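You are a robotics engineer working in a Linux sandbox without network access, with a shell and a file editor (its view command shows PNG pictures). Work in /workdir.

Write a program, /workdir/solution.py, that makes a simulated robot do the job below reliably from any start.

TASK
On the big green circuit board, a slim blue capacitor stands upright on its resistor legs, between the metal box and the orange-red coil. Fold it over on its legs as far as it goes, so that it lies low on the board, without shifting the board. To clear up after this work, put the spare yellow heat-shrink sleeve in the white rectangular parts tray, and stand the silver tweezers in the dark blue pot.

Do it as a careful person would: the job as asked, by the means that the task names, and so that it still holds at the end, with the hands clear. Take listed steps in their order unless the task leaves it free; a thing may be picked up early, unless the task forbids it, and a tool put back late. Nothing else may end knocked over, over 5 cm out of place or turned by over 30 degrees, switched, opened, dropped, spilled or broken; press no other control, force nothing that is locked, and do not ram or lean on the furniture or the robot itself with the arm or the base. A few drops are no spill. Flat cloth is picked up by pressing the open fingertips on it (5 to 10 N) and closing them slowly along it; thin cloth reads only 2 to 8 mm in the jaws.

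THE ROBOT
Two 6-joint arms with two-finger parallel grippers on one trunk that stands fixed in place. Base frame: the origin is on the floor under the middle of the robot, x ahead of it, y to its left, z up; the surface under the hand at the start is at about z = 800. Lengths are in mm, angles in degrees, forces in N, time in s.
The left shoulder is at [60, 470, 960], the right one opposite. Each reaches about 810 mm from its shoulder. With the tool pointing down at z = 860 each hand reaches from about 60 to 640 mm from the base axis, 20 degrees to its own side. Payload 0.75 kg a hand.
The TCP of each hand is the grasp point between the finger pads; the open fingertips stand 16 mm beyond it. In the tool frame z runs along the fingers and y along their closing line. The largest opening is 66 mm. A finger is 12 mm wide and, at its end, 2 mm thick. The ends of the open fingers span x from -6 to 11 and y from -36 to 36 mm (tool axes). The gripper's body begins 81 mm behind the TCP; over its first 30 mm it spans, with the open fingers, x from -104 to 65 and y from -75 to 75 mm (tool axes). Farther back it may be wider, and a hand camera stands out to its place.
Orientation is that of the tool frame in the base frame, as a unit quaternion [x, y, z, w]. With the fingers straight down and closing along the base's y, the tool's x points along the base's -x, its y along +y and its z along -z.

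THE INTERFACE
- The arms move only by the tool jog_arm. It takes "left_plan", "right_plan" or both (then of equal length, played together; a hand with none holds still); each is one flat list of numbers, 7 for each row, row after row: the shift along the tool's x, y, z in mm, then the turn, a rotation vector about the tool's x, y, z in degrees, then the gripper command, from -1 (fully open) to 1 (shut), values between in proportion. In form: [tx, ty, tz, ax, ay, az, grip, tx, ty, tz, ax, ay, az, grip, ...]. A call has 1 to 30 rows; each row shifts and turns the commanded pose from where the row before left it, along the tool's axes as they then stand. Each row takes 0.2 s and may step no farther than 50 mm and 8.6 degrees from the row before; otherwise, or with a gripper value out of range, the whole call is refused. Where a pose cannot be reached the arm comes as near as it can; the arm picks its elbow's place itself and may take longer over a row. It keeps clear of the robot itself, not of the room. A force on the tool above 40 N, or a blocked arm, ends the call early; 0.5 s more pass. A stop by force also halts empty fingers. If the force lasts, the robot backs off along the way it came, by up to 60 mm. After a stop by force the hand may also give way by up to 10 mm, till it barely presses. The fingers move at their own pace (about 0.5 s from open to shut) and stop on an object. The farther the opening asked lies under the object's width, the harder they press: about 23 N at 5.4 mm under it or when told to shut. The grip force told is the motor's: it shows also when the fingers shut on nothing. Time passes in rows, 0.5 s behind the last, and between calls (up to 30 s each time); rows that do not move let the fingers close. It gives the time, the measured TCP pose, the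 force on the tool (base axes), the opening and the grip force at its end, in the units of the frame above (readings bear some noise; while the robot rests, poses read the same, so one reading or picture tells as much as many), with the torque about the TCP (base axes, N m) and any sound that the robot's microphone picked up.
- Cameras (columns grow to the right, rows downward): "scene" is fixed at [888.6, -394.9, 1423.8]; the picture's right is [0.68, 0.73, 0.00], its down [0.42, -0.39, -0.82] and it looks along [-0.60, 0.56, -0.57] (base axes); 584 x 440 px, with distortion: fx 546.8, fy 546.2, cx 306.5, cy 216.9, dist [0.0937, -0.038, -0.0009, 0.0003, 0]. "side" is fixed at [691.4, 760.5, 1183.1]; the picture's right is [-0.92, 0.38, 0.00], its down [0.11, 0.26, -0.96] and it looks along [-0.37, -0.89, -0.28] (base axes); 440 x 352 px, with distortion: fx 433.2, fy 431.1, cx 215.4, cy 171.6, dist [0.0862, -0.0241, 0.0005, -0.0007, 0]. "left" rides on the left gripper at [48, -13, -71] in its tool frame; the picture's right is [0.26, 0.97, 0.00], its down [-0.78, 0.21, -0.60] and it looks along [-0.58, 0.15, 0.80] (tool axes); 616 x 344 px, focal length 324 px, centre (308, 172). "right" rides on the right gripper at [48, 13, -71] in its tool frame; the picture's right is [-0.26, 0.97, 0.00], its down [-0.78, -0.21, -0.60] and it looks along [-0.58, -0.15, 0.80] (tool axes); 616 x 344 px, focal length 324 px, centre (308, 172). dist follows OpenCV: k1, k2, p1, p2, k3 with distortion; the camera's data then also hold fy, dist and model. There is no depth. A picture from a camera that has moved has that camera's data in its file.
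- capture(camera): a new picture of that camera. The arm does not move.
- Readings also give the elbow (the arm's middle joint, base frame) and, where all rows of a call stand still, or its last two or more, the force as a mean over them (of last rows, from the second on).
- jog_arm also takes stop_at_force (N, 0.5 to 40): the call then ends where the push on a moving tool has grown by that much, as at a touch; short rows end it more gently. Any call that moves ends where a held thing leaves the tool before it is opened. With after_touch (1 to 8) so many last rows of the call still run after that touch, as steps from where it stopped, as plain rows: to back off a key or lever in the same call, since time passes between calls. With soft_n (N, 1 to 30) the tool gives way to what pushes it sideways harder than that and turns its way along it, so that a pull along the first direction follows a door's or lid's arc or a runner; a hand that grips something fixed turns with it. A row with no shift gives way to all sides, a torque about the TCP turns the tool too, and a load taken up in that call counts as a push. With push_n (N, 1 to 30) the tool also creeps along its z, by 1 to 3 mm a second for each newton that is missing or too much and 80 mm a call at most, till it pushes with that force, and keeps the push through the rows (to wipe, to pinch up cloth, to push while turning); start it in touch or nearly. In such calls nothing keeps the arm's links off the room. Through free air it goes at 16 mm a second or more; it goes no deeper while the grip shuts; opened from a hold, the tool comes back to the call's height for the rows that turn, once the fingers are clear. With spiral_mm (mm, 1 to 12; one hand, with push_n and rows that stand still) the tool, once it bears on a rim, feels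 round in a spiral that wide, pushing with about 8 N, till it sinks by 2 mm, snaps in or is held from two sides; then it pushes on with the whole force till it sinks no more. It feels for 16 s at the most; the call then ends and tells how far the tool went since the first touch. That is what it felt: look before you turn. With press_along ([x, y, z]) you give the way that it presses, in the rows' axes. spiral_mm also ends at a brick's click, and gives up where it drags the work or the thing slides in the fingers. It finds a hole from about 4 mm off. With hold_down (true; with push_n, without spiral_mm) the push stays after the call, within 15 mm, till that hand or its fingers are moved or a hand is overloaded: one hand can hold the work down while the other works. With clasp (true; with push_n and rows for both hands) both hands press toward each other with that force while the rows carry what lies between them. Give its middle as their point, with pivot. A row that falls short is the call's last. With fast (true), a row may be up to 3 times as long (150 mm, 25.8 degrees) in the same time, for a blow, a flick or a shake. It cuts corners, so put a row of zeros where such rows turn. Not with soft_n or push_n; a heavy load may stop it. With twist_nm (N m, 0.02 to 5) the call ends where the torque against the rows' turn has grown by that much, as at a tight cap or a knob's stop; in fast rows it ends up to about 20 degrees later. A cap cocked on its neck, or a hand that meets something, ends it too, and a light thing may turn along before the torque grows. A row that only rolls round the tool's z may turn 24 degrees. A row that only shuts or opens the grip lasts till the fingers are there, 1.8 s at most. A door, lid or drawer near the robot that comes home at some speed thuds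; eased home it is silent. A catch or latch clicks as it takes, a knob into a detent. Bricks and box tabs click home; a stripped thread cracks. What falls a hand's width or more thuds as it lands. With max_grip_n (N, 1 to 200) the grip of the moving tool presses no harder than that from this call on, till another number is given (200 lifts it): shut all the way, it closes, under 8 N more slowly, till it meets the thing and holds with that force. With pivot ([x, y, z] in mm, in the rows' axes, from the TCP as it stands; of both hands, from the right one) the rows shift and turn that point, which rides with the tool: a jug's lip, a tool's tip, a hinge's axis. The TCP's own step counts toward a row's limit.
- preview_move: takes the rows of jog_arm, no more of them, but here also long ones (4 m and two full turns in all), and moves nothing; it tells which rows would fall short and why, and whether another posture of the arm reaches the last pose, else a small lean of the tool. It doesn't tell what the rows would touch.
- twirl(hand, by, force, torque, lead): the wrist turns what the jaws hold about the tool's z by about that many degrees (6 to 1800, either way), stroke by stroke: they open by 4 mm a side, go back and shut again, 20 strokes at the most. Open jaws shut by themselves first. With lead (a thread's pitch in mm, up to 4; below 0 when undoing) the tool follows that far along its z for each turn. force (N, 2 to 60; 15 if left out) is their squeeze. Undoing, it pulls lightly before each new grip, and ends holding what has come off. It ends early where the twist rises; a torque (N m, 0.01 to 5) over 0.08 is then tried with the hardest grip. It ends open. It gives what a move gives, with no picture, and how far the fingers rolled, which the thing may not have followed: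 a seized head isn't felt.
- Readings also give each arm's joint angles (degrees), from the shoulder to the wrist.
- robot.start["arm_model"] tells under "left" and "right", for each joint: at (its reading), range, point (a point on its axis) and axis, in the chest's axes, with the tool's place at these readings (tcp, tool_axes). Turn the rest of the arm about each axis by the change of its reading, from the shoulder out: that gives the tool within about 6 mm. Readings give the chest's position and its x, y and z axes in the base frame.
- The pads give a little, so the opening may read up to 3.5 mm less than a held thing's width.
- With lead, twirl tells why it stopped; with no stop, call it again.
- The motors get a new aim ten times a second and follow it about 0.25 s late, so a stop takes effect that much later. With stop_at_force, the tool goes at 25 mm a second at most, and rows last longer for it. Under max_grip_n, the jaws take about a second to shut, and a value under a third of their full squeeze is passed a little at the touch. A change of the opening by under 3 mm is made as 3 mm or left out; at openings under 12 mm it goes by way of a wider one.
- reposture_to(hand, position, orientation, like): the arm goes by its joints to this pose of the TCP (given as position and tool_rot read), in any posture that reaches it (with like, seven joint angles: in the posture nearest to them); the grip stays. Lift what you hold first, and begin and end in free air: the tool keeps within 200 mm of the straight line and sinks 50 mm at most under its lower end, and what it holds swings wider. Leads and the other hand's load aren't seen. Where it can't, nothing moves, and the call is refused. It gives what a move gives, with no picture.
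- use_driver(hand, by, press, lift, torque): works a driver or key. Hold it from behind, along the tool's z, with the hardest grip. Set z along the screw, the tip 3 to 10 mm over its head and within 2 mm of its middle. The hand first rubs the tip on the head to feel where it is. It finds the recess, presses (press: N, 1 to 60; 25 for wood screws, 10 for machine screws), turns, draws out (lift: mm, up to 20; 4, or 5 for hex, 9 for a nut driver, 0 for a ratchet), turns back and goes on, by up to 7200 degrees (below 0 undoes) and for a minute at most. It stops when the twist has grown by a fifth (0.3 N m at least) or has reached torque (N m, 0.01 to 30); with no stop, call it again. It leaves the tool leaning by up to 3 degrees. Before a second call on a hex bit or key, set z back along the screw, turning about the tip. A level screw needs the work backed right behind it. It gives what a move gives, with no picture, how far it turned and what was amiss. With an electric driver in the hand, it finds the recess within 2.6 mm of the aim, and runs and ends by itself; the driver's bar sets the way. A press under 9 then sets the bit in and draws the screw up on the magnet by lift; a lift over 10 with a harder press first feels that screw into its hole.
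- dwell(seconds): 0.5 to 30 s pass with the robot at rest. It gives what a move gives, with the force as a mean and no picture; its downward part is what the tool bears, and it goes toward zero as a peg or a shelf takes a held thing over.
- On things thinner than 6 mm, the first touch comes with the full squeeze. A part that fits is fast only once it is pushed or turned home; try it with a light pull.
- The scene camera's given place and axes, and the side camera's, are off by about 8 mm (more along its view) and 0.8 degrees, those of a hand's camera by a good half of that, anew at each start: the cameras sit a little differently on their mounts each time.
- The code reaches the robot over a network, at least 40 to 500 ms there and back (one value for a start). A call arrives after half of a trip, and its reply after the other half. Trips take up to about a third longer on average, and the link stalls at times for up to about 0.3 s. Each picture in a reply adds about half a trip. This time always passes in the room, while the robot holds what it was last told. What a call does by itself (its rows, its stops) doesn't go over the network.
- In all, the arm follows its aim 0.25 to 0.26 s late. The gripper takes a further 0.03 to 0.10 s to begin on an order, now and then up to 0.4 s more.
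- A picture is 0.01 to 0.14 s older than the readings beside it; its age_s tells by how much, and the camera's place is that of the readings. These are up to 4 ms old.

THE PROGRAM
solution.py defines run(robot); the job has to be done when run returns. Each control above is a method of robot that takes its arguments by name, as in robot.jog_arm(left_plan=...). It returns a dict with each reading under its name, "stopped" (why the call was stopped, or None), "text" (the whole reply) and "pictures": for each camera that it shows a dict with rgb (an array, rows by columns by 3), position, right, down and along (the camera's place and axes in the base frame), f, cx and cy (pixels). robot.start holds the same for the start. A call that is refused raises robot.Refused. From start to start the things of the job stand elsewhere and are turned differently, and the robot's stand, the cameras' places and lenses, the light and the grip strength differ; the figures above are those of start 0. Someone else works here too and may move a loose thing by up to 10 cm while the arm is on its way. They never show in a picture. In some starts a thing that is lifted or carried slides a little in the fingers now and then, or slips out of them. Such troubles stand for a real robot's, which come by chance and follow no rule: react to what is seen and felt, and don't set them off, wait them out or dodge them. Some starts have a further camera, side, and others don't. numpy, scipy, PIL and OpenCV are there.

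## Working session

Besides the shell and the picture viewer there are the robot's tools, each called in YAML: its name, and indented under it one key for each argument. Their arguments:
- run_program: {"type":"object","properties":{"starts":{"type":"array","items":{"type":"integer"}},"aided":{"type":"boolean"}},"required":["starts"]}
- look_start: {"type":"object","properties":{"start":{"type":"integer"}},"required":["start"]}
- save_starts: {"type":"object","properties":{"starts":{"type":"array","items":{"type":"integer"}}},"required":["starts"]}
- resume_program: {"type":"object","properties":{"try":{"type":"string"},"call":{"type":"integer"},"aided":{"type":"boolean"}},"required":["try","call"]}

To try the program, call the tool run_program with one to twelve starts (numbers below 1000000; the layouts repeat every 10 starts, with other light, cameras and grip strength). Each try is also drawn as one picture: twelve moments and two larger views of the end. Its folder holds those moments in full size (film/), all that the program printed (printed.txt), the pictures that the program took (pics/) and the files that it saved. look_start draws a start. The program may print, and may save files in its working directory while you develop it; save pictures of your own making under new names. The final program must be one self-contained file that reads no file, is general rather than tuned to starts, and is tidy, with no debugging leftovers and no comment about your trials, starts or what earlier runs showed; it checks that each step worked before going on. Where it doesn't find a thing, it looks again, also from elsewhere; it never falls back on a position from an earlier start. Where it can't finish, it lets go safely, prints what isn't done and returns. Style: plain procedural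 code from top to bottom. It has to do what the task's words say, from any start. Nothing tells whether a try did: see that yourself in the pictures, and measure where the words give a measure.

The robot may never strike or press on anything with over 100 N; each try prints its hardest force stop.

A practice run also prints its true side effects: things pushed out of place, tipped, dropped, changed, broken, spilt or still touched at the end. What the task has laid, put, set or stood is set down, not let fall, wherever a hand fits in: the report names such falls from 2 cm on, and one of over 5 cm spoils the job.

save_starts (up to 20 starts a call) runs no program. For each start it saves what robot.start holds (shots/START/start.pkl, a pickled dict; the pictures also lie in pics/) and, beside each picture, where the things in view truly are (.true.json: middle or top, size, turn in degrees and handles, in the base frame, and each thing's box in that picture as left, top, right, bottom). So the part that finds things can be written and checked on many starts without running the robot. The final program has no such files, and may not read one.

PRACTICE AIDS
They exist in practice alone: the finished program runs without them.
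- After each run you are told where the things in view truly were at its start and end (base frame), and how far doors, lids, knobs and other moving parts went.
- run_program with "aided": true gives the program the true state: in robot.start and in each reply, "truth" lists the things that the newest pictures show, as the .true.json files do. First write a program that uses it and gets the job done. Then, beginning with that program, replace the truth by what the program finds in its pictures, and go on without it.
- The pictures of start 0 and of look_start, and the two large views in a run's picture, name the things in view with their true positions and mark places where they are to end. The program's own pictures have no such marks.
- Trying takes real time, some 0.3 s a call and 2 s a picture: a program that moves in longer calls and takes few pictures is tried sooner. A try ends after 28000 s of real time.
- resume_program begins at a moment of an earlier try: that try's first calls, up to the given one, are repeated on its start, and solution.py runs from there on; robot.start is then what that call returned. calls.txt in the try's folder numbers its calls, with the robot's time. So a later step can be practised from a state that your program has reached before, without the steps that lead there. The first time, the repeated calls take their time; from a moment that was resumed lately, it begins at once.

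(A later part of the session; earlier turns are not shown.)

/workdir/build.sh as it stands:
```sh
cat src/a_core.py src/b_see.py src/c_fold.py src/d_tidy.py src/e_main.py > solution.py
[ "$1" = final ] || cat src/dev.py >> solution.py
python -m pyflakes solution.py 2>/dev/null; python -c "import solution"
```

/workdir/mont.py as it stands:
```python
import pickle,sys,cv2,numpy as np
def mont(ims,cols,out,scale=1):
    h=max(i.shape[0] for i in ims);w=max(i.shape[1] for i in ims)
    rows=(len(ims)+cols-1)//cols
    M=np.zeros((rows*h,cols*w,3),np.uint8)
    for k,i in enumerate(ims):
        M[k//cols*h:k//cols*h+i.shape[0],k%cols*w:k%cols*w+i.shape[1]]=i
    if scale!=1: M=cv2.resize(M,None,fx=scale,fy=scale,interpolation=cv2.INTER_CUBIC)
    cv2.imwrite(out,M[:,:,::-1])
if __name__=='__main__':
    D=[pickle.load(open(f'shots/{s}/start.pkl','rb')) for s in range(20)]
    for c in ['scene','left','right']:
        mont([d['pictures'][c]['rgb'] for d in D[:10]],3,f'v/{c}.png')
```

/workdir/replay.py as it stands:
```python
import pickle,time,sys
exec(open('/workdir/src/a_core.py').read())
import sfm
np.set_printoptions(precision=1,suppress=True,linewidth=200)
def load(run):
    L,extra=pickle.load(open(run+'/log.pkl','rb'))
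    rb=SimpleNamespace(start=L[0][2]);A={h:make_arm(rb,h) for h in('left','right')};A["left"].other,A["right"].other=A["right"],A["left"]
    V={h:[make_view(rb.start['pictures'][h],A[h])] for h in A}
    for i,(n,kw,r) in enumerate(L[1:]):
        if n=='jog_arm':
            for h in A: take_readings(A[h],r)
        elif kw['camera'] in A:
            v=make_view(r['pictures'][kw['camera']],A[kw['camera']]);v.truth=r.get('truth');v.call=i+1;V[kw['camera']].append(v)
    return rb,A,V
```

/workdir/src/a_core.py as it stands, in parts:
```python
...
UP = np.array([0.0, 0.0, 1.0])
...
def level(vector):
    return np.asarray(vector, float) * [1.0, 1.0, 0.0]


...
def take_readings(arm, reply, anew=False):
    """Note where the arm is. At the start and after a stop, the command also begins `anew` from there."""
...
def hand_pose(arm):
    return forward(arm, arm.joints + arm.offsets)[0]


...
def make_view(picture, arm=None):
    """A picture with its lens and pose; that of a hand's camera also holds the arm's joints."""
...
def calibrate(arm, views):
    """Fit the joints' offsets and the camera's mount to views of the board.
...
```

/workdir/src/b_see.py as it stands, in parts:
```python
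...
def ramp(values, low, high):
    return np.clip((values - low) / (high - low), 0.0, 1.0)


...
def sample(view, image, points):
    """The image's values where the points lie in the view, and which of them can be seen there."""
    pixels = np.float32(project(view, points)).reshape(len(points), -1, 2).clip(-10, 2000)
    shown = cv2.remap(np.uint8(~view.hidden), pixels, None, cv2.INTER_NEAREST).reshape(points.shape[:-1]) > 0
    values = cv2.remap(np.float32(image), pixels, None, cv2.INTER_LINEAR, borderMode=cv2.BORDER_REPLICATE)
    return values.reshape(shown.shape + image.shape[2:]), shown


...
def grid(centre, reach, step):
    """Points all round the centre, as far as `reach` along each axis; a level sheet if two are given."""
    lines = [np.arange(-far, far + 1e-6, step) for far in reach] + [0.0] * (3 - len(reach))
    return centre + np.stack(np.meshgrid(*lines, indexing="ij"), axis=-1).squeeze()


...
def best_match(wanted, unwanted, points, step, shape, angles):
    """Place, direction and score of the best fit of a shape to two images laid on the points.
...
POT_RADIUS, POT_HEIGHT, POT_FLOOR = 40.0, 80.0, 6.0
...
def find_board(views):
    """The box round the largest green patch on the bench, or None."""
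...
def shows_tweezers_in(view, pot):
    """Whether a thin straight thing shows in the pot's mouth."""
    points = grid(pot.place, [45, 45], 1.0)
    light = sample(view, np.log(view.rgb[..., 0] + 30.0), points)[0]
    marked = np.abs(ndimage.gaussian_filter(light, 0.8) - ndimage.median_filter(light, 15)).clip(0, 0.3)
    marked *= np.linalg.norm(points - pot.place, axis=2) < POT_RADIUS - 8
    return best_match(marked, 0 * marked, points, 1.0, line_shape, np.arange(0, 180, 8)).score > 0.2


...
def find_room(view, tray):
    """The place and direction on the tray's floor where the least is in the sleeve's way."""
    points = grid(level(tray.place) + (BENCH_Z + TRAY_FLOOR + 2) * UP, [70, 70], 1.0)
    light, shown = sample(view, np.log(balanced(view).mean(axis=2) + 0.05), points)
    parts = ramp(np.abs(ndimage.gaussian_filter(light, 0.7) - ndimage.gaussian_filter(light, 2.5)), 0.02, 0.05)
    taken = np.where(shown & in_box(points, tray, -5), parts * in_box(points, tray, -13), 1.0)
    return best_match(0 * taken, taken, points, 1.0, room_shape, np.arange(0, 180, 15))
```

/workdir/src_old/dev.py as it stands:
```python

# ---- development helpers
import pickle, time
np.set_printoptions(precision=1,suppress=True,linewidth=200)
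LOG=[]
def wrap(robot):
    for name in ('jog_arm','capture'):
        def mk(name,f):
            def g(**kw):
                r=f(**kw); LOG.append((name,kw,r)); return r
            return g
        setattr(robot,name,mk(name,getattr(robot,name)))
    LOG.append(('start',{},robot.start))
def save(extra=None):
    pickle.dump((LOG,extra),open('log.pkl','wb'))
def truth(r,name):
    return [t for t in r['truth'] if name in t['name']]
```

```bash
cd /workdir && cat > t47.py <<'E'
exec(open('replay.py').read())
for f in 'b_see c_fold d_tidy'.split(): exec(open(f'src/{f}.py').read())
import glob
from mont import mont
ims=[]
for run in sorted(glob.glob('runs/027*')):
    L,N=pickle.load(open(run+'/log.pkl','rb'));S=pickle.load(open(run+'/seen.pkl','rb'))
    def view_of(s):
        v=make_view(L[s[1]][2]['pictures'][s[2]]);v.pose=s[3];v.hidden[:]=False;return v
    trays=[s for s in S if s[0]=='tray']
    for s in (trays[0],trays[-1]):
        v=view_of(s);t=SimpleNamespace(place=s[5],along=s[6],length=110,width=84)
        P=grid(level(t.place)+805*UP,[70,70],0.5);im=np.uint8(sample(v,v.rgb,P)[0]).copy()
        if s is trays[0]:
            r=find_room(v,t);e=[(r.place+k*16*r.along-t.place)[[1,0]]*2+140 for k in(-1,1)];cv2.line(im,tuple(map(int,e[0])),tuple(map(int,e[1])),(255,0,0),2)
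            print(run,t.place,r.place,r.angle,r.score)
        ims.append(im)
    for s in [s for s in S if s[0]=='pot'][-1:]:
        v=view_of(s);P=grid(s[5],[70,70],0.5);ims.append(np.uint8(sample(v,v.rgb,P)[0]))
mont(ims,6,'v/a.png')
E
python t47.py
```

```text
runs/027_start10 [381. 157. 814.] [346. 170. 805.] 77.5 -0.006899041
runs/027_start11 [389. 153. 814.] [354. 166. 805.] 77.5 -0.0073512746
runs/027_start12 [383.  95. 814.] [347.  83. 805.] 95.0 -0.008972966
runs/027_start16 [380. 151. 814.] [346. 165. 805.] 72.5 -0.010137907
runs/027_start17 [372.  86. 814.] [338. 101. 805.] 70.0 -0.013169946
runs/027_start18 [385. 153. 814.] [350. 138. 805.] 100.0 -0.01233521
```

View /workdir/v/a.png

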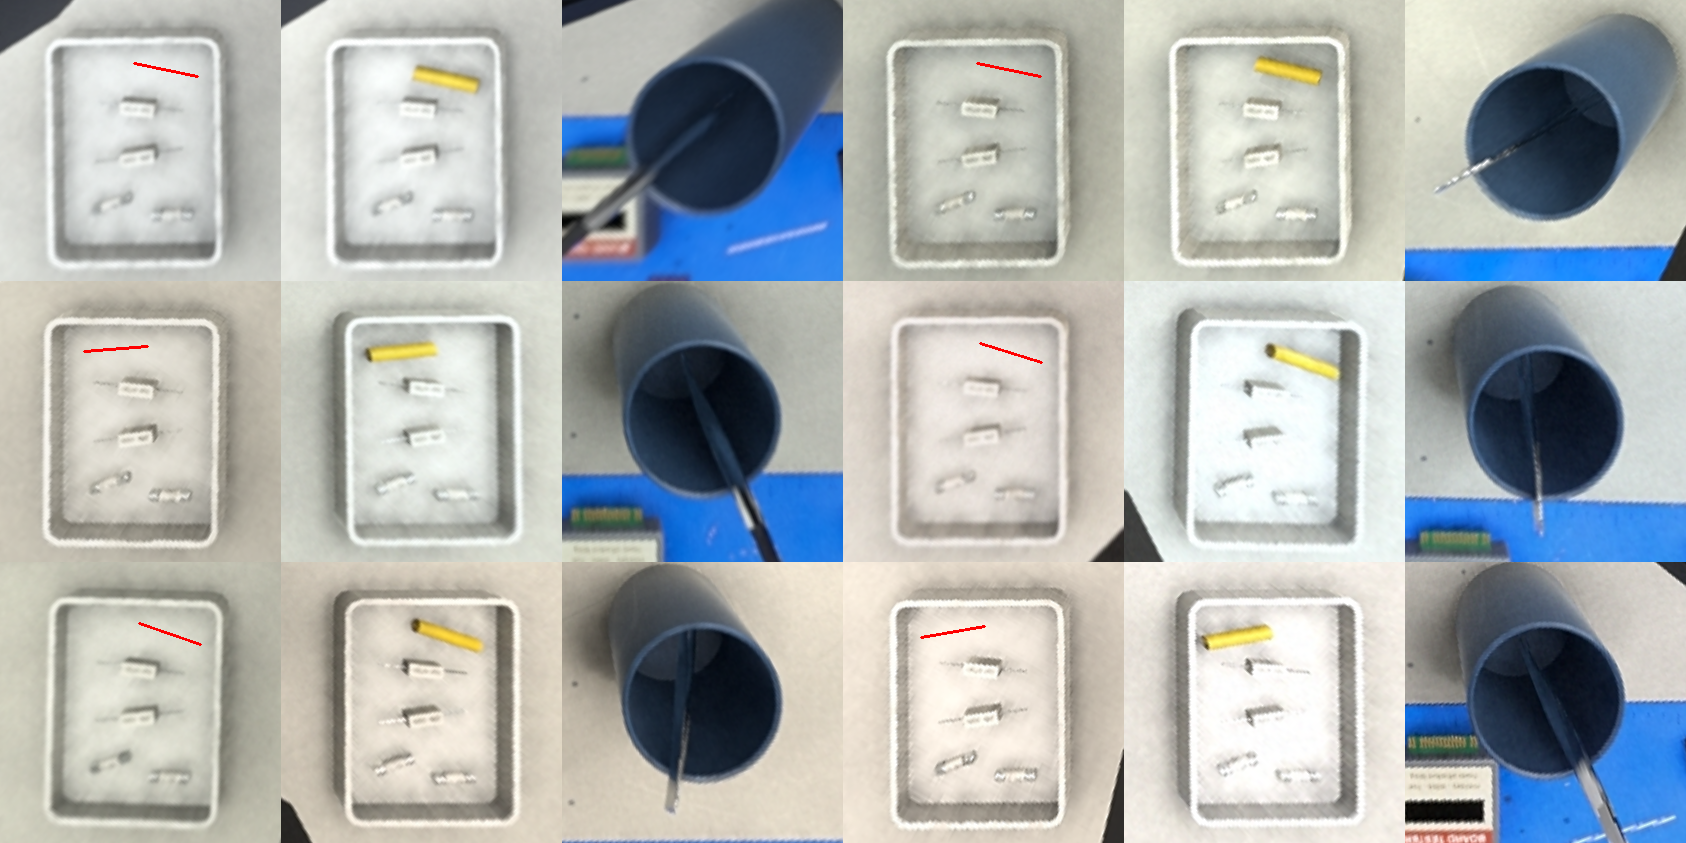

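```bash
cd /workdir && cat > t48.py <<'E'
exec(open('replay.py').read())
for f in 'b_see c_fold d_tidy'.split(): exec(open(f'src/{f}.py').read())
import glob
D=[]
for run in sorted(glob.glob('runs/02[0237]*')):
    L,N=pickle.load(open(run+'/log.pkl','rb'));S=pickle.load(open(run+'/seen.pkl','rb'))
    for s in S:
        if s[0]!='pot' or s[7]<0.75: continue
        r=L[s[1]][2];v=make_view(r['pictures'][s[2]]);v.pose=s[3];v.hidden[:]=False
        tw=[t for t in r['truth'] if 'curved' in t['name'] and 'centre' in t]
        D.append((run,s[1],v,s[5],bool(tw and tw[0]['centre'][2]>830)))
pickle.dump(D,open('pots.pkl','wb'))
E
python t48.py; cat > t49.py <<'E'
exec(open('replay.py').read())
for f in 'b_see c_fold d_tidy'.split(): exec(open(f'src/{f}.py').read())
np.set_printoptions(precision=2)
D=pickle.load(open('pots.pkl','rb'))
def score(view,place,mode,half=11,R=8,clip=0.3):
    points = grid(place, [45, 45], 1.0)
    img={'r':view.rgb[...,0]+30.,'m':view.rgb.mean(axis=2)+20.,'b':view.rgb[...,2]+20.}[mode]
    light = sample(view, np.log(img), points)[0]
    marked = np.abs(ndimage.gaussian_filter(light, 0.8) - ndimage.median_filter(light, 15)).clip(0, clip)
    marked *= np.linalg.norm(points - place, axis=2) < POT_RADIUS - R
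    def shape(u,v):
        line = ramp(np.maximum(np.abs(u) - half, np.abs(v)), 1.5, 0.5);return line,line
    return best_match(marked, 0 * marked, points, 1.0, shape, np.arange(0, 180, 8)).score
for args in (('r',11,8,.3),('r',7,8,.3),('r',5,8,.4),('m',11,8,.3),('r',7,7,.6),('r',24,7,.2)):
    s=np.array([score(v,p,*args) for _,_,v,p,f in D]);f=np.array([d[4] for d in D])
    print(args,len(f),f.sum(),'empty',np.sort(s[~f])[-5:],'full',np.sort(s[f])[:6])
E
python t49.py
```

```text
Traceback (most recent call last):
  File "/workdir/t48.py", line 6, in <module>
    L,N=pickle.load(open(run+'/log.pkl','rb'));S=pickle.load(open(run+'/seen.pkl','rb'))
                                                             ~~~~^^^^^^^^^^^^^^^^^^^^^^
FileNotFoundError: [Errno 2] No such file or directory: 'runs/020_start0/seen.pkl'
Traceback (most recent call last):
  File "/workdir/t49.py", line 4, in <module>
    D=pickle.load(open('pots.pkl','rb'))
                  ~~~~^^^^^^^^^^^^^^^^^
FileNotFoundError: [Errno 2] No such file or directory: 'pots.pkl'
```

```bash
cd /workdir && sed -i "s#runs/02\[0237\]\*#runs/02[237]*#" t48.py && python t48.py && python t49.py
```

```text
('r', 11, 8, 0.3) 80 14 empty [0.1  0.11 0.11 0.12 0.12] full [0.2  0.2  0.21 0.21 0.21 0.23]
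('r', 7, 8, 0.3) 80 14 empty [0.12 0.13 0.13 0.14 0.15] full [0.21 0.22 0.23 0.24 0.25 0.27]
('r', 5, 8, 0.4) 80 14 empty [0.14 0.14 0.14 0.17 0.17] full [0.2  0.24 0.26 0.26 0.27 0.33]
('m', 11, 8, 0.3) 80 14 empty [0.12 0.13 0.13 0.15 0.18] full [0.17 0.21 0.23 0.24 0.25 0.25]
('r', 7, 7, 0.6) 80 14 empty [0.16 0.16 0.19 0.19 0.19] full [0.21 0.23 0.25 0.26 0.3  0.3 ]
('r', 24, 7, 0.2) 80 14 empty [0.07 0.07 0.07 0.08 0.08] full [0.11 0.12 0.13 0.15 0.15 0.16]
```

```bash
cd /workdir && sed -i 's/np.arange(0, 180, 8)).score > 0.2$/np.arange(0, 180, 8)).score > 0.16/' src/b_see.py && grep -n "score > 0.16" src/b_see.py; cat > t50.py <<'E'
exec(open('replay.py').read())
for f in 'b_see c_fold d_tidy'.split(): exec(open(f'src/{f}.py').read())
import glob
from mont import mont
ims=[]
for run in sorted(glob.glob('runs/027*')):
    rb,A,V=load(run);a=A['right'];vs=V['right'];views=vs[:5]
    calibrate(a,views);board=find_board(views)
    L,N=pickle.load(open(run+'/log.pkl','rb'))
    k=[n for n in N if n[1]=='rest'][0][0]-1
    take_readings(a,L[k][2]);h=hand_pose(a)
    P=grid(h[:3,3]*[1,1,0]+807*UP,[60,60],0.3)
    im=np.uint8(sample(views[3],views[3].rgb,P)[0]).copy()
    for d,w in ((0,5),(15,10.4),(30,15.8)):
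        c=[h[:3,3]+h[:3,:3]@[sx*w,sy*(2+0.36*d),-d] for sx,sy in((1,1),(1,-1),(-1,-1),(-1,1))]
        cv2.polylines(im,[np.int32([((q-h[:3,3])[[1,0]]/0.3+200) for q in c])],True,(255,0,0),1)
    print(run,h[:3,3],round(np.degrees(np.arccos(-h[2,2]))),'low edge heights',[round(min(q[2] for q in [h[:3,3]+h[:3,:3]@[sx*w,sy*(2+0.36*d),-d] for sx,sy in((1,1),(1,-1),(-1,-1),(-1,1))])-h[2,3]) for d,w in ((0,5),(15,10.4),(30,15.8),(60,26))])
    ims.append(im)
mont(ims,3,'v/a.png')
E
python t50.py
```

```text
225:    return best_match(marked, 0 * marked, points, 1.0, line_shape, np.arange(0, 180, 8)).score > 0.16
runs/027_start10 [587.   -5.2 808.6] 34 low edge heights [-3, 7, 16, 35]
runs/027_start11 [587.4  -6.4 809.1] 38 low edge heights [-3, 5, 14, 31]
runs/027_start12 [561.4 -40.3 808.8] 26 low edge heights [-2, 9, 20, 42]
runs/027_start16 [584.  -12.1 808.5] 36 low edge heights [-3, 6, 15, 33]
runs/027_start17 [573.4 -41.2 807.9] 28 low edge heights [-2, 8, 19, 40]
runs/027_start18 [586.    5.  809.1] 41 low edge heights [-3, 5, 12, 29]
```

View /workdir/v/a.png

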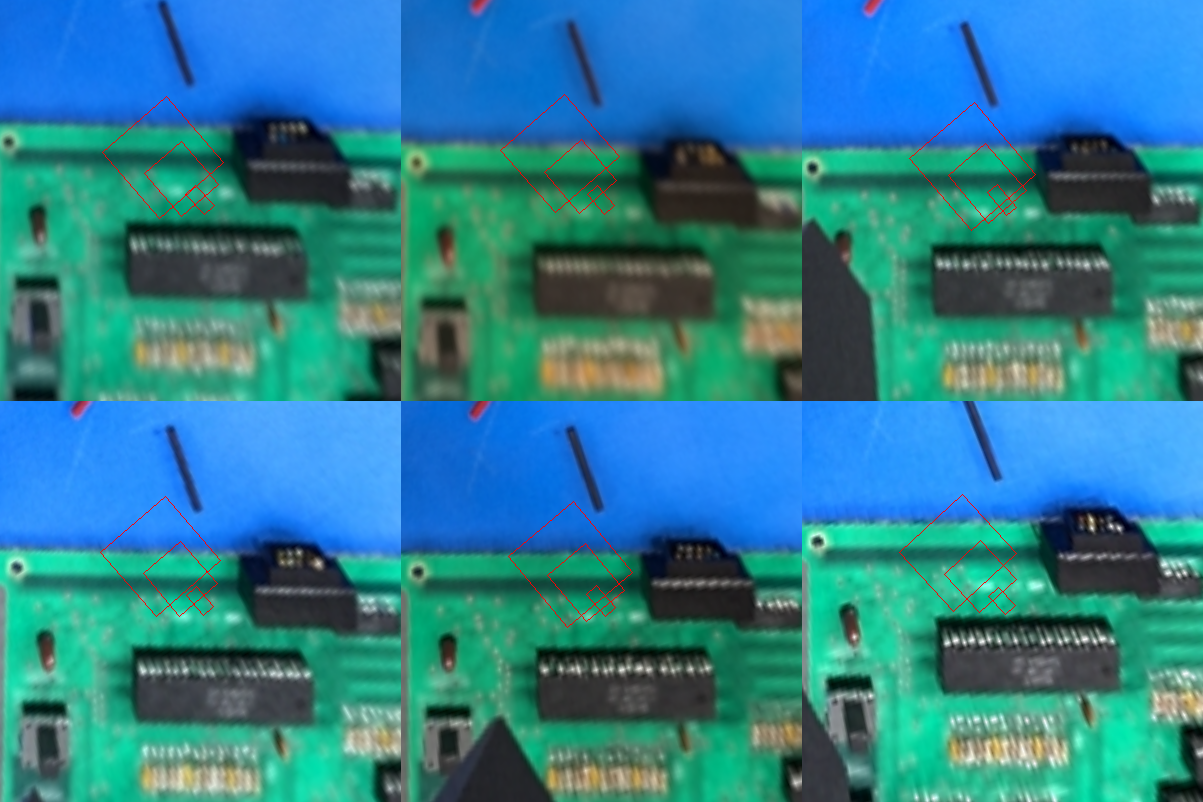

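```bash
cd /workdir && sh build.sh && cat > moved.py <<'E'
import pickle,sys,glob,numpy as np
for run in sorted(glob.glob(sys.argv[1])):
    L,N=pickle.load(open(run+'/log.pkl','rb'))
    last={}
    for i,(n,kw,r) in enumerate(L):
        if n=='jog_arm': continue
        for t in r.get('truth',[]):
            if 'centre' not in t: continue
            c=np.array(t['centre'])
            key=t['name']
            if key=='wide heat-shrink sleeve' and c[0]>520 and c[1]<0: continue
            if key not in('wide heat-shrink sleeve','curved tweezers','tool pot','white parts tray','processor chip'): continue
            if key in last and np.linalg.norm(c-last[key][1])>6 and c[2]<=last[key][1][2]+2 and last[key][1][2]<900: print(run,key,last[key],i,c)
            last[key]=(i,c)
E
python moved.py 'runs/02[237]*'
```

```text
runs/022_start6 curved tweezers (219, array([355.,  -3., 805.])) 231 [344.  21. 801.]
runs/023_start12 tool pot (122, array([ 406., -245.,  840.])) 135 [ 415. -244.  840.]
runs/023_start17 curved tweezers (115, array([299.,  35., 801.])) 133 [256.  35. 801.]
runs/023_start17 curved tweezers (176, array([254.,  37., 801.])) 195 [248.  38. 801.]
runs/027_start17 curved tweezers (115, array([299.,  35., 801.])) 131 [260.  36. 801.]
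```

run_program:
  starts: [13,14,15,19,21,22]
  aided: true

```text
start 13: the program ran to its end; ended at 324 s after 141 calls; force stops 0; side effects: none; picture: runs/028_start13/film.png
truly, at the start (base frame, mm): upright blue capacitor middle [663.0, 161.0, 824.0], turned to -0.0 degrees (shut 0.0, open 68.0); wide heat-shrink sleeve middle [410.0, 270.0, 803.0], turned -90.0 degrees; white parts tray top [380.0, 150.0, 803.0], turned -90.0 degrees; curved tweezers middle [302.0, 24.0, 801.0], turned -131.0 degrees; tool pot middle [424.0, 44.0, 840.0], turned 168.0 degrees; tweezers leaf middle [302.0, 24.0, 805.0], turned to 5.0 degrees (shut 5.0, open 0.0); cement resistor middle [362.0, 150.0, 806.0], turned -96.0 degrees; cement resistor middle [386.0, 150.0, 806.0], turned -82.0 degrees; white parts tray middle [380.0, 150.0, 807.0], turned -90.0 degrees; two-amp ceramic fuse middle [410.0, 136.0, 806.0], turned -70.0 degrees; one-amp ceramic fuse middle [416.0, 166.0, 806.0], turned -90.0 degrees; thin heat-shrink sleeve middle [516.0, -32.0, 803.0], turned -125.0 degrees; wide heat-shrink sleeve middle [534.0, -72.0, 805.0], turned -80.0 degrees; thin heat-shrink sleeve middle [538.0, -2.0, 803.0], turned -70.0 degrees; processor chip middle [600.0, 8.0, 811.0], turned -90.0 degrees; solid-core audio wire middle [581.0, -122.0, 803.0], turned -90.0 degrees
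truly, at the end (base frame, mm): upright blue capacitor middle [680.0, 161.0, 813.0], turned to 68.0 degrees (shut 0.0, open 68.0); wide heat-shrink sleeve middle [355.0, 127.0, 806.0], turned 84.0 degrees; white parts tray top [381.0, 152.0, 803.0], turned -90.0 degrees; curved tweezers middle [423.0, 36.0, 853.0], turned -113.0 degrees; tool pot middle [424.0, 44.0, 840.0], turned 168.0 degrees; flux brush middle [559.0, 395.0, 807.0], turned -28.0 degrees; block battery middle [593.0, -565.0, 808.0], turned 105.0 degrees; iron cord middle [599.0, -400.0, 806.0]; red test lead middle [547.0, -688.0, 806.0]; one-amp ceramic fuse middle [417.0, 169.0, 806.0], turned -90.0 degrees; cement resistor middle [363.0, 153.0, 806.0], turned -89.0 degrees; test cartridge middle [546.0, -240.0, 809.0], turned -90.0 degrees; cement resistor middle [387.0, 153.0, 806.0], turned -82.0 degrees; white parts tray middle [381.0, 152.0, 807.0], turned -90.0 degrees; solvent dish middle [650.0, 435.0, 815.0], turned -90.0 degrees; black test lead middle [579.0, -700.0, 809.0]
truly, parts that move: upright blue capacitor turns from 0 (shut) to 68 (open) degrees: -0 at the start, -0 to 68 on the way, 68 at the end; tweezers leaf turns from 5 (shut) to 0 (open) degrees: 5 at the start, 5 to 5 on the way, 5 at the end; phase trimmer wheel turns from -130 (shut) to 130 (open) degrees: -0 at the start, -0 to -0 on the way, -0 at the end; hue trimmer wheel turns from -130 (shut) to 130 (open) degrees: -0 at the start, -0 to -0 on the way, -0 at the end; channel switch slides from 0 (shut) to 5 (open) mm: 0 at the start, 0 to 0.1 on the way, 0.1 at the end; board power switch slides from 0 (shut) to 6 (open) mm: 0 at the start, 0 to 0.1 on the way, 0.1 at the end; reset button slides from 0 (shut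) to 2 (open) mm: -0 at the start, -0 to -0 on the way, -0 at the end
40 rest True [0.6 0.9 4.1]
47 behind True [-0.9 -0.9 -0.1]
49 end [-4.8 -2.1 -2.5]
60 angle 68.0 (68.0, [663.0, 157.0])
Done: fold the capacitor over
79 picked True 6.6 ('z 800.1', array([0.1, 2.5]), 0)
Done: put the sleeve in the tray
109 STOP left stopped in row 6 (left hand): the held thing left the tool; the comman
112 picked False 65.3 None
130 picked True 7.5 ('z 801.1', array([-25.9, -31. ]), 0)
133 pot seen 0.94 0.93
135 STOP left stopped in row 6 (left hand): the held thing left the tool; the comman
141 in pot True [423.0, 36.0, 853.0]
Done: stand the tweezers in the pot

start 14: the program ran to its end; ended at 308 s after 124 calls; force stops 0; side effects: none; picture: runs/028_start14/film.png
truly, at the start (base frame, mm): upright blue capacitor middle [663.0, 211.0, 824.0], turned to -0.0 degrees (shut 0.0, open 68.0); wide heat-shrink sleeve middle [410.0, 320.0, 803.0], turned -90.0 degrees; white parts tray top [380.0, 200.0, 803.0], turned -90.0 degrees; curved tweezers middle [363.0, 93.0, 801.0], turned 153.0 degrees; tool pot middle [357.0, -18.0, 840.0], turned 47.0 degrees; tweezers leaf middle [363.0, 93.0, 805.0], turned to 5.0 degrees (shut 5.0, open 0.0); cement resistor middle [362.0, 200.0, 806.0], turned -96.0 degrees; two-amp ceramic fuse middle [410.0, 186.0, 806.0], turned -70.0 degrees; cement resistor middle [386.0, 200.0, 806.0], turned -82.0 degrees; white parts tray middle [380.0, 200.0, 807.0], turned -90.0 degrees; wide heat-shrink sleeve middle [534.0, -22.0, 805.0], turned -80.0 degrees; thin heat-shrink sleeve middle [538.0, 48.0, 803.0], turned -70.0 degrees; one-amp ceramic fuse middle [416.0, 216.0, 806.0], turned -90.0 degrees; solid-core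 audio wire middle [581.0, -72.0, 803.0], turned -90.0 degrees; test cartridge middle [546.0, -190.0, 809.0], turned -90.0 degrees; board power switch middle [612.0, 6.0, 816.0], slid to 0.0 (shut 0.0, open 6.0)
truly, at the end (base frame, mm): upright blue capacitor middle [680.0, 211.0, 813.0], turned to 68.0 degrees (shut 0.0, open 68.0); wide heat-shrink sleeve middle [347.0, 211.0, 806.0], turned 168.0 degrees; white parts tray top [381.0, 199.0, 803.0], turned -90.0 degrees; curved tweezers middle [358.0, -28.0, 851.0], turned -70.0 degrees; tool pot middle [357.0, -18.0, 840.0], turned 47.0 degrees; flux brush middle [559.0, 445.0, 807.0], turned -28.0 degrees; one-amp ceramic fuse middle [417.0, 215.0, 806.0], turned -90.0 degrees; cement resistor middle [363.0, 199.0, 806.0], turned -96.0 degrees; cement resistor middle [387.0, 199.0, 806.0], turned -82.0 degrees; white parts tray middle [381.0, 199.0, 807.0], turned -90.0 degrees; block battery middle [593.0, -515.0, 808.0], turned 105.0 degrees; red test lead middle [547.0, -638.0, 806.0]; two-amp ceramic fuse middle [411.0, 185.0, 806.0], turned -70.0 degrees; solvent dish middle [650.0, 485.0, 815.0], turned -90.0 degrees; iron cord middle [599.0, -350.0, 806.0]; black test lead middle [579.0, -650.0, 809.0]
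truly, parts that move: upright blue capacitor turns from 0 (shut) to 68 (open) degrees: -0 at the start, -0 to 68 on the way, 68 at the end; tweezers leaf turns from 5 (shut) to 0 (open) degrees: 5 at the start, 5 to 5 on the way, 5 at the end; board power switch slides from 0 (shut) to 6 (open) mm: 0 at the start, 0 to 0 on the way, 0 at the end; phase trimmer wheel turns from -130 (shut) to 130 (open) degrees: -0 at the start, -0 to -0 on the way, 0 at the end; hue trimmer wheel turns from -130 (shut) to 130 (open) degrees: -0 at the start, -0 to -0 on the way, 0 at the end; channel switch slides from 0 (shut) to 5 (open) mm: 0 at the start, 0 to 0 on the way, 0 at the end; reset button slides from 0 (shut) to 2 (open) mm: -0 at the start, -0 to -0 on the way, -0 at the end
41 rest True [1.7 0.9 4.6]
48 behind True [ 1.1 -1.   2.6]
50 end [-4.9 -0.9 -5.9]
61 angle 68.0 (68.0, [663.0, 207.0])
Done: fold the capacitor over
80 picked True 6.2 ('z 799.5', array([-3. , -1.3]), 1)
Done: put the sleeve in the tray
112 picked True 7.6 ('z 800.0', array([-35.4,  17. ]), 0)
115 pot seen 0.96 0.95
124 in pot True [358.0, -28.0, 851.0]
Done: stand the tweezers in the pot

start 15: the program ran to its end; ended at 286 s after 123 calls; force stops 0; side effects: none; picture: runs/028_start15/film.png
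truly, at the start (base frame, mm): upright blue capacitor middle [663.0, 161.0, 824.0], turned to -0.0 degrees (shut 0.0, open 68.0); wide heat-shrink sleeve middle [410.0, 270.0, 803.0], turned -90.0 degrees; white parts tray top [380.0, 150.0, 803.0], turned -90.0 degrees; curved tweezers middle [361.0, -8.0, 801.0], turned 171.0 degrees; tool pot middle [328.0, -119.0, 840.0], turned -137.0 degrees; cement resistor middle [362.0, 150.0, 806.0], turned -96.0 degrees; cement resistor middle [386.0, 150.0, 806.0], turned -82.0 degrees; white parts tray middle [380.0, 150.0, 807.0], turned -90.0 degrees; one-amp ceramic fuse middle [416.0, 166.0, 806.0], turned -90.0 degrees; tweezers leaf middle [362.0, -8.0, 805.0], turned to 5.0 degrees (shut 5.0, open 0.0); two-amp ceramic fuse middle [410.0, 136.0, 806.0], turned -70.0 degrees; thin heat-shrink sleeve middle [516.0, -32.0, 803.0], turned -125.0 degrees; wide heat-shrink sleeve middle [534.0, -72.0, 805.0], turned -80.0 degrees; video chip middle [609.0, 172.0, 811.0], turned -90.0 degrees; thin heat-shrink sleeve middle [538.0, -2.0, 803.0], turned -70.0 degrees; flux brush middle [559.0, 395.0, 807.0], turned -28.0 degrees
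truly, at the end (base frame, mm): upright blue capacitor middle [680.0, 161.0, 813.0], turned to 68.0 degrees (shut 0.0, open 68.0); wide heat-shrink sleeve middle [346.0, 138.0, 806.0], turned -163.0 degrees; white parts tray top [379.0, 149.0, 803.0], turned -90.0 degrees; curved tweezers middle [322.0, -126.0, 851.0], turned -119.0 degrees; tool pot middle [328.0, -119.0, 840.0], turned -137.0 degrees; flux brush middle [559.0, 395.0, 807.0], turned -28.0 degrees; block battery middle [593.0, -565.0, 808.0], turned 105.0 degrees; iron cord middle [599.0, -400.0, 806.0]; red test lead middle [547.0, -688.0, 806.0]; cement resistor middle [368.0, 153.0, 806.0], turned -83.0 degrees; one-amp ceramic fuse middle [415.0, 165.0, 806.0], turned -89.0 degrees; tweezers leaf middle [322.0, -123.0, 853.0], turned to 5.0 degrees (shut 5.0, open 0.0); cement resistor middle [385.0, 149.0, 806.0], turned -82.0 degrees; test cartridge middle [546.0, -240.0, 809.0], turned -90.0 degrees; white parts tray middle [379.0, 149.0, 807.0], turned -90.0 degrees; solvent dish middle [650.0, 435.0, 815.0], turned -90.0 degrees
truly, parts that move: upright blue capacitor turns from 0 (shut) to 68 (open) degrees: -0 at the start, -0 to 68 on the way, 68 at the end; tweezers leaf turns from 5 (shut) to 0 (open) degrees: 5 at the start, 5 to 5 on the way, 5 at the end; phase trimmer wheel turns from -130 (shut) to 130 (open) degrees: -0 at the start, -0 to -0 on the way, -0 at the end; hue trimmer wheel turns from -130 (shut) to 130 (open) degrees: -0 at the start, -0 to -0 on the way, -0 at the end; channel switch slides from 0 (shut) to 5 (open) mm: 0 at the start, 0 to 0 on the way, 0 at the end; board power switch slides from 0 (shut) to 6 (open) mm: 0 at the start, 0 to 0 on the way, 0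 at the end; reset button slides from 0 (shut) to 2 (open) mm: -0 at the start, -0 to -0 on the way, -0 at the end
40 rest True [-0.2  0.1  3. ]
47 behind True [1.  0.1 4.9]
49 end [-4.2 -1.5 -1.8]
60 angle 66.0 (68.0, [663.0, 157.0])
Done: fold the capacitor over
79 picked True 6.2 ('z 800.4', array([1. , 3.1]), 0)
Done: put the sleeve in the tray
111 picked True 7.4 ('z 798.7', array([-38.1,   9.8]), 1)
114 pot seen 0.96 0.96
123 in pot True [322.0, -126.0, 851.0]
Done: stand the tweezers in the pot

start 19: the program ran to its end; ended at 295 s after 120 calls; force stops 0; side effects: none; picture: runs/028_start19/film.png
truly, at the start (base frame, mm): upright blue capacitor middle [663.0, 161.0, 824.0], turned to -0.0 degrees (shut 0.0, open 68.0); wide heat-shrink sleeve middle [410.0, 270.0, 803.0], turned -90.0 degrees; white parts tray top [380.0, 150.0, 803.0], turned -90.0 degrees; curved tweezers middle [471.0, 101.0, 801.0], turned -95.0 degrees; tool pot middle [434.0, -123.0, 840.0], turned 92.0 degrees; cement resistor middle [362.0, 150.0, 806.0], turned -96.0 degrees; cement resistor middle [386.0, 150.0, 806.0], turned -82.0 degrees; white parts tray middle [380.0, 150.0, 807.0], turned -90.0 degrees; one-amp ceramic fuse middle [416.0, 166.0, 806.0], turned -90.0 degrees; two-amp ceramic fuse middle [410.0, 136.0, 806.0], turned -70.0 degrees; tweezers leaf middle [471.0, 101.0, 805.0], turned to 5.0 degrees (shut 5.0, open 0.0); thin heat-shrink sleeve middle [516.0, -32.0, 803.0], turned -125.0 degrees; fine heat-shrink sleeve middle [510.0, -2.0, 803.0], turned -15.0 degrees; wide heat-shrink sleeve middle [534.0, -72.0, 805.0], turned -80.0 degrees; video chip middle [609.0, 172.0, 811.0], turned -90.0 degrees; thin heat-shrink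 sleeve middle [538.0, -2.0, 803.0], turned -70.0 degrees
truly, at the end (base frame, mm): upright blue capacitor middle [679.0, 160.0, 813.0], turned to 68.0 degrees (shut 0.0, open 68.0); wide heat-shrink sleeve middle [345.0, 166.0, 806.0], turned 167.0 degrees; white parts tray top [377.0, 150.0, 803.0], turned -90.0 degrees; curved tweezers middle [435.0, -131.0, 849.0], turned -132.0 degrees; tool pot middle [434.0, -123.0, 840.0], turned 92.0 degrees; flux brush middle [559.0, 395.0, 807.0], turned -28.0 degrees; iron cord middle [599.0, -400.0, 806.0]; block battery middle [593.0, -566.0, 808.0], turned 105.0 degrees; red test lead middle [546.0, -688.0, 806.0]; cement resistor middle [361.0, 149.0, 806.0], turned -102.0 degrees; cement resistor middle [384.0, 150.0, 806.0], turned -80.0 degrees; white parts tray middle [377.0, 150.0, 807.0], turned -90.0 degrees; test cartridge middle [546.0, -240.0, 809.0], turned -90.0 degrees; solvent dish middle [650.0, 435.0, 815.0], turned -90.0 degrees; tweezers leaf middle [432.0, -129.0, 848.0], turned to 5.0 degrees (shut 5.0, open 0.0); black test lead middle [579.0, -700.0, 809.0]
truly, parts that move: upright blue capacitor turns from 0 (shut) to 68 (open) degrees: -0 at the start, -0 to 68 on the way, 68 at the end; tweezers leaf turns from 5 (shut) to 0 (open) degrees: 5 at the start, 5 to 5 on the way, 5 at the end; phase trimmer wheel turns from -130 (shut) to 130 (open) degrees: -0 at the start, -0 to -0 on the way, -0 at the end; hue trimmer wheel turns from -130 (shut) to 130 (open) degrees: -0 at the start, -0 to -0 on the way, -0 at the end; channel switch slides from 0 (shut) to 5 (open) mm: 0 at the start, 0 to 0.1 on the way, 0 at the end; board power switch slides from 0 (shut) to 6 (open) mm: 0 at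 the start, 0 to 0 on the way, 0 at the end; reset button slides from 0 (shut) to 2 (open) mm: -0 at the start, -0 to -0 on the way, -0 at the end
40 rest True [-0.8 -1.3  0.3]
47 behind True [-0.9  0.6  0.2]
49 end [-5.9 -2.6 -4.7]
60 angle 67.0 (68.0, [662.0, 156.0])
Done: fold the capacitor over
79 picked True 6.4 ('z 800.0', array([ 0.4, -0.2]), 0)
Done: put the sleeve in the tray
109 picked True 7.2 ('z 800.7', array([ -4.3, -38.8]), 0)
112 pot seen 0.95 0.94
120 in pot True [435.0, -131.0, 849.0]
Done: stand the tweezers in the pot

start 21: the program ran to its end; ended at 1593 s after 588 calls; force stops 0; side effects: none; picture: runs/028_start21/film.png
truly, at the start (base frame, mm): upright blue capacitor middle [663.0, 161.0, 824.0], turned to -0.0 degrees (shut 0.0, open 68.0); wide heat-shrink sleeve middle [410.0, 270.0, 803.0], turned -90.0 degrees; white parts tray top [380.0, 150.0, 803.0], turned -90.0 degrees; curved tweezers middle [336.0, 26.0, 801.0], turned -164.0 degrees; tool pot middle [374.0, -86.0, 840.0], turned -68.0 degrees; tweezers leaf middle [335.0, 26.0, 805.0], turned to 5.0 degrees (shut 5.0, open 0.0); cement resistor middle [362.0, 150.0, 806.0], turned -96.0 degrees; cement resistor middle [386.0, 150.0, 806.0], turned -82.0 degrees; white parts tray middle [380.0, 150.0, 807.0], turned -90.0 degrees; two-amp ceramic fuse middle [410.0, 136.0, 806.0], turned -70.0 degrees; fine heat-shrink sleeve middle [510.0, -2.0, 803.0], turned -15.0 degrees; wide heat-shrink sleeve middle [534.0, -72.0, 805.0], turned -80.0 degrees; one-amp ceramic fuse middle [416.0, 166.0, 806.0], turned -90.0 degrees; thin heat-shrink sleeve middle [538.0, -2.0, 803.0], turned -70.0 degrees; solid-core audio wire middle [581.0, -122.0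, 803.0], turned -90.0 degrees; processor chip middle [600.0, 8.0, 811.0], turned -90.0 degrees
truly, at the end (base frame, mm): upright blue capacitor middle [679.0, 160.0, 813.0], turned to 68.0 degrees (shut 0.0, open 68.0); wide heat-shrink sleeve middle [346.0, 163.0, 806.0], turned 167.0 degrees; white parts tray top [379.0, 150.0, 803.0], turned -90.0 degrees; curved tweezers middle [388.0, -66.0, 862.0], turned -134.0 degrees; tool pot middle [374.0, -85.0, 840.0], turned -68.0 degrees; flux brush middle [559.0, 395.0, 807.0], turned -28.0 degrees; iron cord middle [599.0, -400.0, 806.0]; block battery middle [593.0, -565.0, 808.0], turned 105.0 degrees; test cartridge middle [546.0, -240.0, 809.0], turned -90.0 degrees; red test lead middle [547.0, -688.0, 806.0]; one-amp ceramic fuse middle [416.0, 165.0, 806.0], turned -90.0 degrees; cement resistor middle [362.0, 149.0, 806.0], turned -96.0 degrees; cement resistor middle [386.0, 149.0, 806.0], turned -82.0 degrees; white parts tray middle [379.0, 150.0, 807.0], turned -90.0 degrees; solvent dish middle [650.0, 435.0, 815.0], turned -90.0 degrees; two-amp ceramic fuse middle [410.0, 135.0, 806.0], turned -70.0 degrees
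truly, parts that move: upright blue capacitor turns from 0 (shut) to 68 (open) degrees: -0 at the start, -0 to 68 on the way, 68 at the end; tweezers leaf turns from 5 (shut) to 0 (open) degrees: 5 at the start, 5 to 5 on the way, 5 at the end; phase trimmer wheel turns from -130 (shut) to 130 (open) degrees: -0 at the start, -0 to -0 on the way, 0 at the end; hue trimmer wheel turns from -130 (shut) to 130 (open) degrees: -0 at the start, -0 to -0 on the way, 0 at the end; channel switch slides from 0 (shut) to 5 (open) mm: 0 at the start, 0 to 0 on the way, 0 at the end; board power switch slides from 0 (shut) to 6 (open) mm: 0 at the start, 0 to 0 on the way, 0 at the end; reset button slides from 0 (shut) to 2 (open) mm: -0 at the start, -0 to -0 on the way, -0 at the end; tubing box lid turns from 0 (shut) to 110 (open) degrees: -0 at the start, -0 to -0 on the way, -0 at the end
40 rest True [ 0.6 -0.3  2.7]
47 behind True [0.8 1.7 1. ]
49 end [-5.2 -3.5 -2.7]
60 angle 67.5 (68.0, [662.0, 156.0])
Done: fold the capacitor over
79 picked True 6.2 ('z 799.7', array([-0.1, -1.2]), 0)
Done: put the sleeve in the tray
110 picked True 7.3 ('z 801.9', array([-34.1,  -9.1]), 1)
112 STOP left stopped in row 10 (left hand): the held thing left the tool; the comma
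114 sink left 1017 976 1012
116 in pot False [319.0, -198.0, 805.0]
118 in pot False [319.0, -198.0, 805.0]
120 in pot False [319.0, -198.0, 805.0]
129 unfinished the left hand is badly placed for the tweezers and the pot
146 picked True 3.6 ('z 798.4', array([-34.3,  13.2]), 1)
149 pot seen 0.95 0.95
158 in pot False [388.0, -66.0, 862.0]
160 in pot False [388.0, -66.0, 862.0]
162 in pot False [388.0, -66.0, 862.0]
214 unfinished the tweezers cannot be found
253 unfinished the tweezers cannot be found
306 unfinished the tweezers cannot be found
347 unfinished the tweezers cannot be found
400 unfinished the tweezers cannot be found
441 unfinished the tweezers cannot be found
494 unfinished the tweezers cannot be found
535 unfinished the tweezers cannot be found
588 unfinished the tweezers cannot be found
Not done: stand the tweezers in the pot (the tweezers cannot be found)

start 22: the program ran to its end; ended at 414 s after 179 calls; force stops 0; side effects: none; picture: runs/028_start22/film.png
truly, at the start (base frame, mm): upright blue capacitor middle [663.0, 111.0, 824.0], turned to -0.0 degrees (shut 0.0, open 68.0); wide heat-shrink sleeve middle [410.0, 220.0, 803.0], turned -90.0 degrees; white parts tray top [380.0, 100.0, 803.0], turned -90.0 degrees; curved tweezers middle [403.0, -45.0, 801.0], turned 18.0 degrees; tool pot middle [406.0, -245.0, 840.0], turned -177.0 degrees; cement resistor middle [362.0, 100.0, 806.0], turned -96.0 degrees; cement resistor middle [386.0, 100.0, 806.0], turned -82.0 degrees; white parts tray middle [380.0, 100.0, 807.0], turned -90.0 degrees; one-amp ceramic fuse middle [416.0, 116.0, 806.0], turned -90.0 degrees; two-amp ceramic fuse middle [410.0, 86.0, 806.0], turned -70.0 degrees; tweezers leaf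 middle [404.0, -45.0, 805.0], turned to 5.0 degrees (shut 5.0, open 0.0); wide heat-shrink sleeve middle [534.0, -122.0, 805.0], turned -80.0 degrees; thin heat-shrink sleeve middle [538.0, -52.0, 803.0], turned -70.0 degrees; video chip middle [609.0, 122.0, 811.0], turned -90.0 degrees; solid-core audio wire middle [581.0, -172.0, 803.0], turned -90.0 degrees; flux brush middle [559.0, 345.0, 807.0], turned -28.0 degrees
truly, at the end (base frame, mm): upright blue capacitor middle [679.0, 110.0, 813.0], turned to 68.0 degrees (shut 0.0, open 68.0); wide heat-shrink sleeve middle [355.0, 79.0, 806.0], turned -96.0 degrees; white parts tray top [380.0, 101.0, 803.0], turned -90.0 degrees; curved tweezers middle [409.0, -240.0, 848.0], turned 48.0 degrees; tool pot middle [406.0, -245.0, 840.0], turned -177.0 degrees; tweezers leaf middle [412.0, -242.0, 848.0], turned to 5.0 degrees (shut 5.0, open 0.0); iron cord middle [599.0, -450.0, 806.0]; test cartridge middle [546.0, -290.0, 809.0], turned -90.0 degrees; block battery middle [593.0, -615.0, 808.0], turned 105.0 degrees; flux brush middle [559.0, 345.0, 807.0], turned -28.0 degrees; red test lead middle [547.0, -738.0, 806.0]; wand cable middle [648.0, 539.0, 807.0]; solvent dish middle [650.0, 385.0, 815.0], turned -90.0 degrees; soldering iron middle [723.0, -470.0, 840.0], turned -90.0 degrees; block battery middle [668.0, -585.0, 808.0], turned 80.0 degrees; video upgrade board middle [618.0, -250.0, 804.0], turned -90.0 degrees
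truly, parts that move: upright blue capacitor turns from 0 (shut) to 68 (open) degrees: -0 at the start, -0 to 68 on the way, 68 at the end; tweezers leaf turns from 5 (shut) to 0 (open) degrees: 5 at the start, 4.9 to 5 on the way, 5 at the end; phase trimmer wheel turns from -130 (shut) to 130 (open) degrees: -0 at the start, -0 to -0 on the way, -0 at the end; hue trimmer wheel turns from -130 (shut) to 130 (open) degrees: -0 at the start, -0 to -0 on the way, -0 at the end; channel switch slides from 0 (shut) to 5 (open) mm: 0 at the start, 0 to 0 on the way, 0 at the end; board power switch slides from 0 (shut) to 6 (open) mm: 0 at the start, 0 to 0.1 on the way, 0 at the end; reset button slides from 0 (shut) to 2 (open) mm: -0 at the start, -0 to -0 on the way, -0 at the end
40 rest True [1.5 0.6 2.6]
48 behind True [ 2.3 -1.1  3.4]
50 end [-8.7 -4.  -5. ]
62 angle 69.0 (68.0, [662.0, 106.0])
Done: fold the capacitor over
81 picked True 6.4 ('z 799.6', array([0.2, 1.1]), 0)
Done: put the sleeve in the tray
104 unfinished the left hand is badly placed for the tweezers and the pot
123 picked False 65.8 None
141 picked True 7.3 ('z 799.9', array([38.1, 13.6]), 0)
142 STOP right stopped in row 11 (right hand): the held thing left the tool; the comm
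145 in pot False [390.0, -105.0, 805.0]
147 in pot False [390.0, -105.0, 805.0]
149 in pot False [390.0, -105.0, 805.0]
167 picked True 7.5 ('z 799.9', array([38.6,  4.1]), 0)
170 pot seen 0.89 0.83
179 in pot True [409.0, -240.0, 848.0]
Done: stand the tweezers in the pot
```

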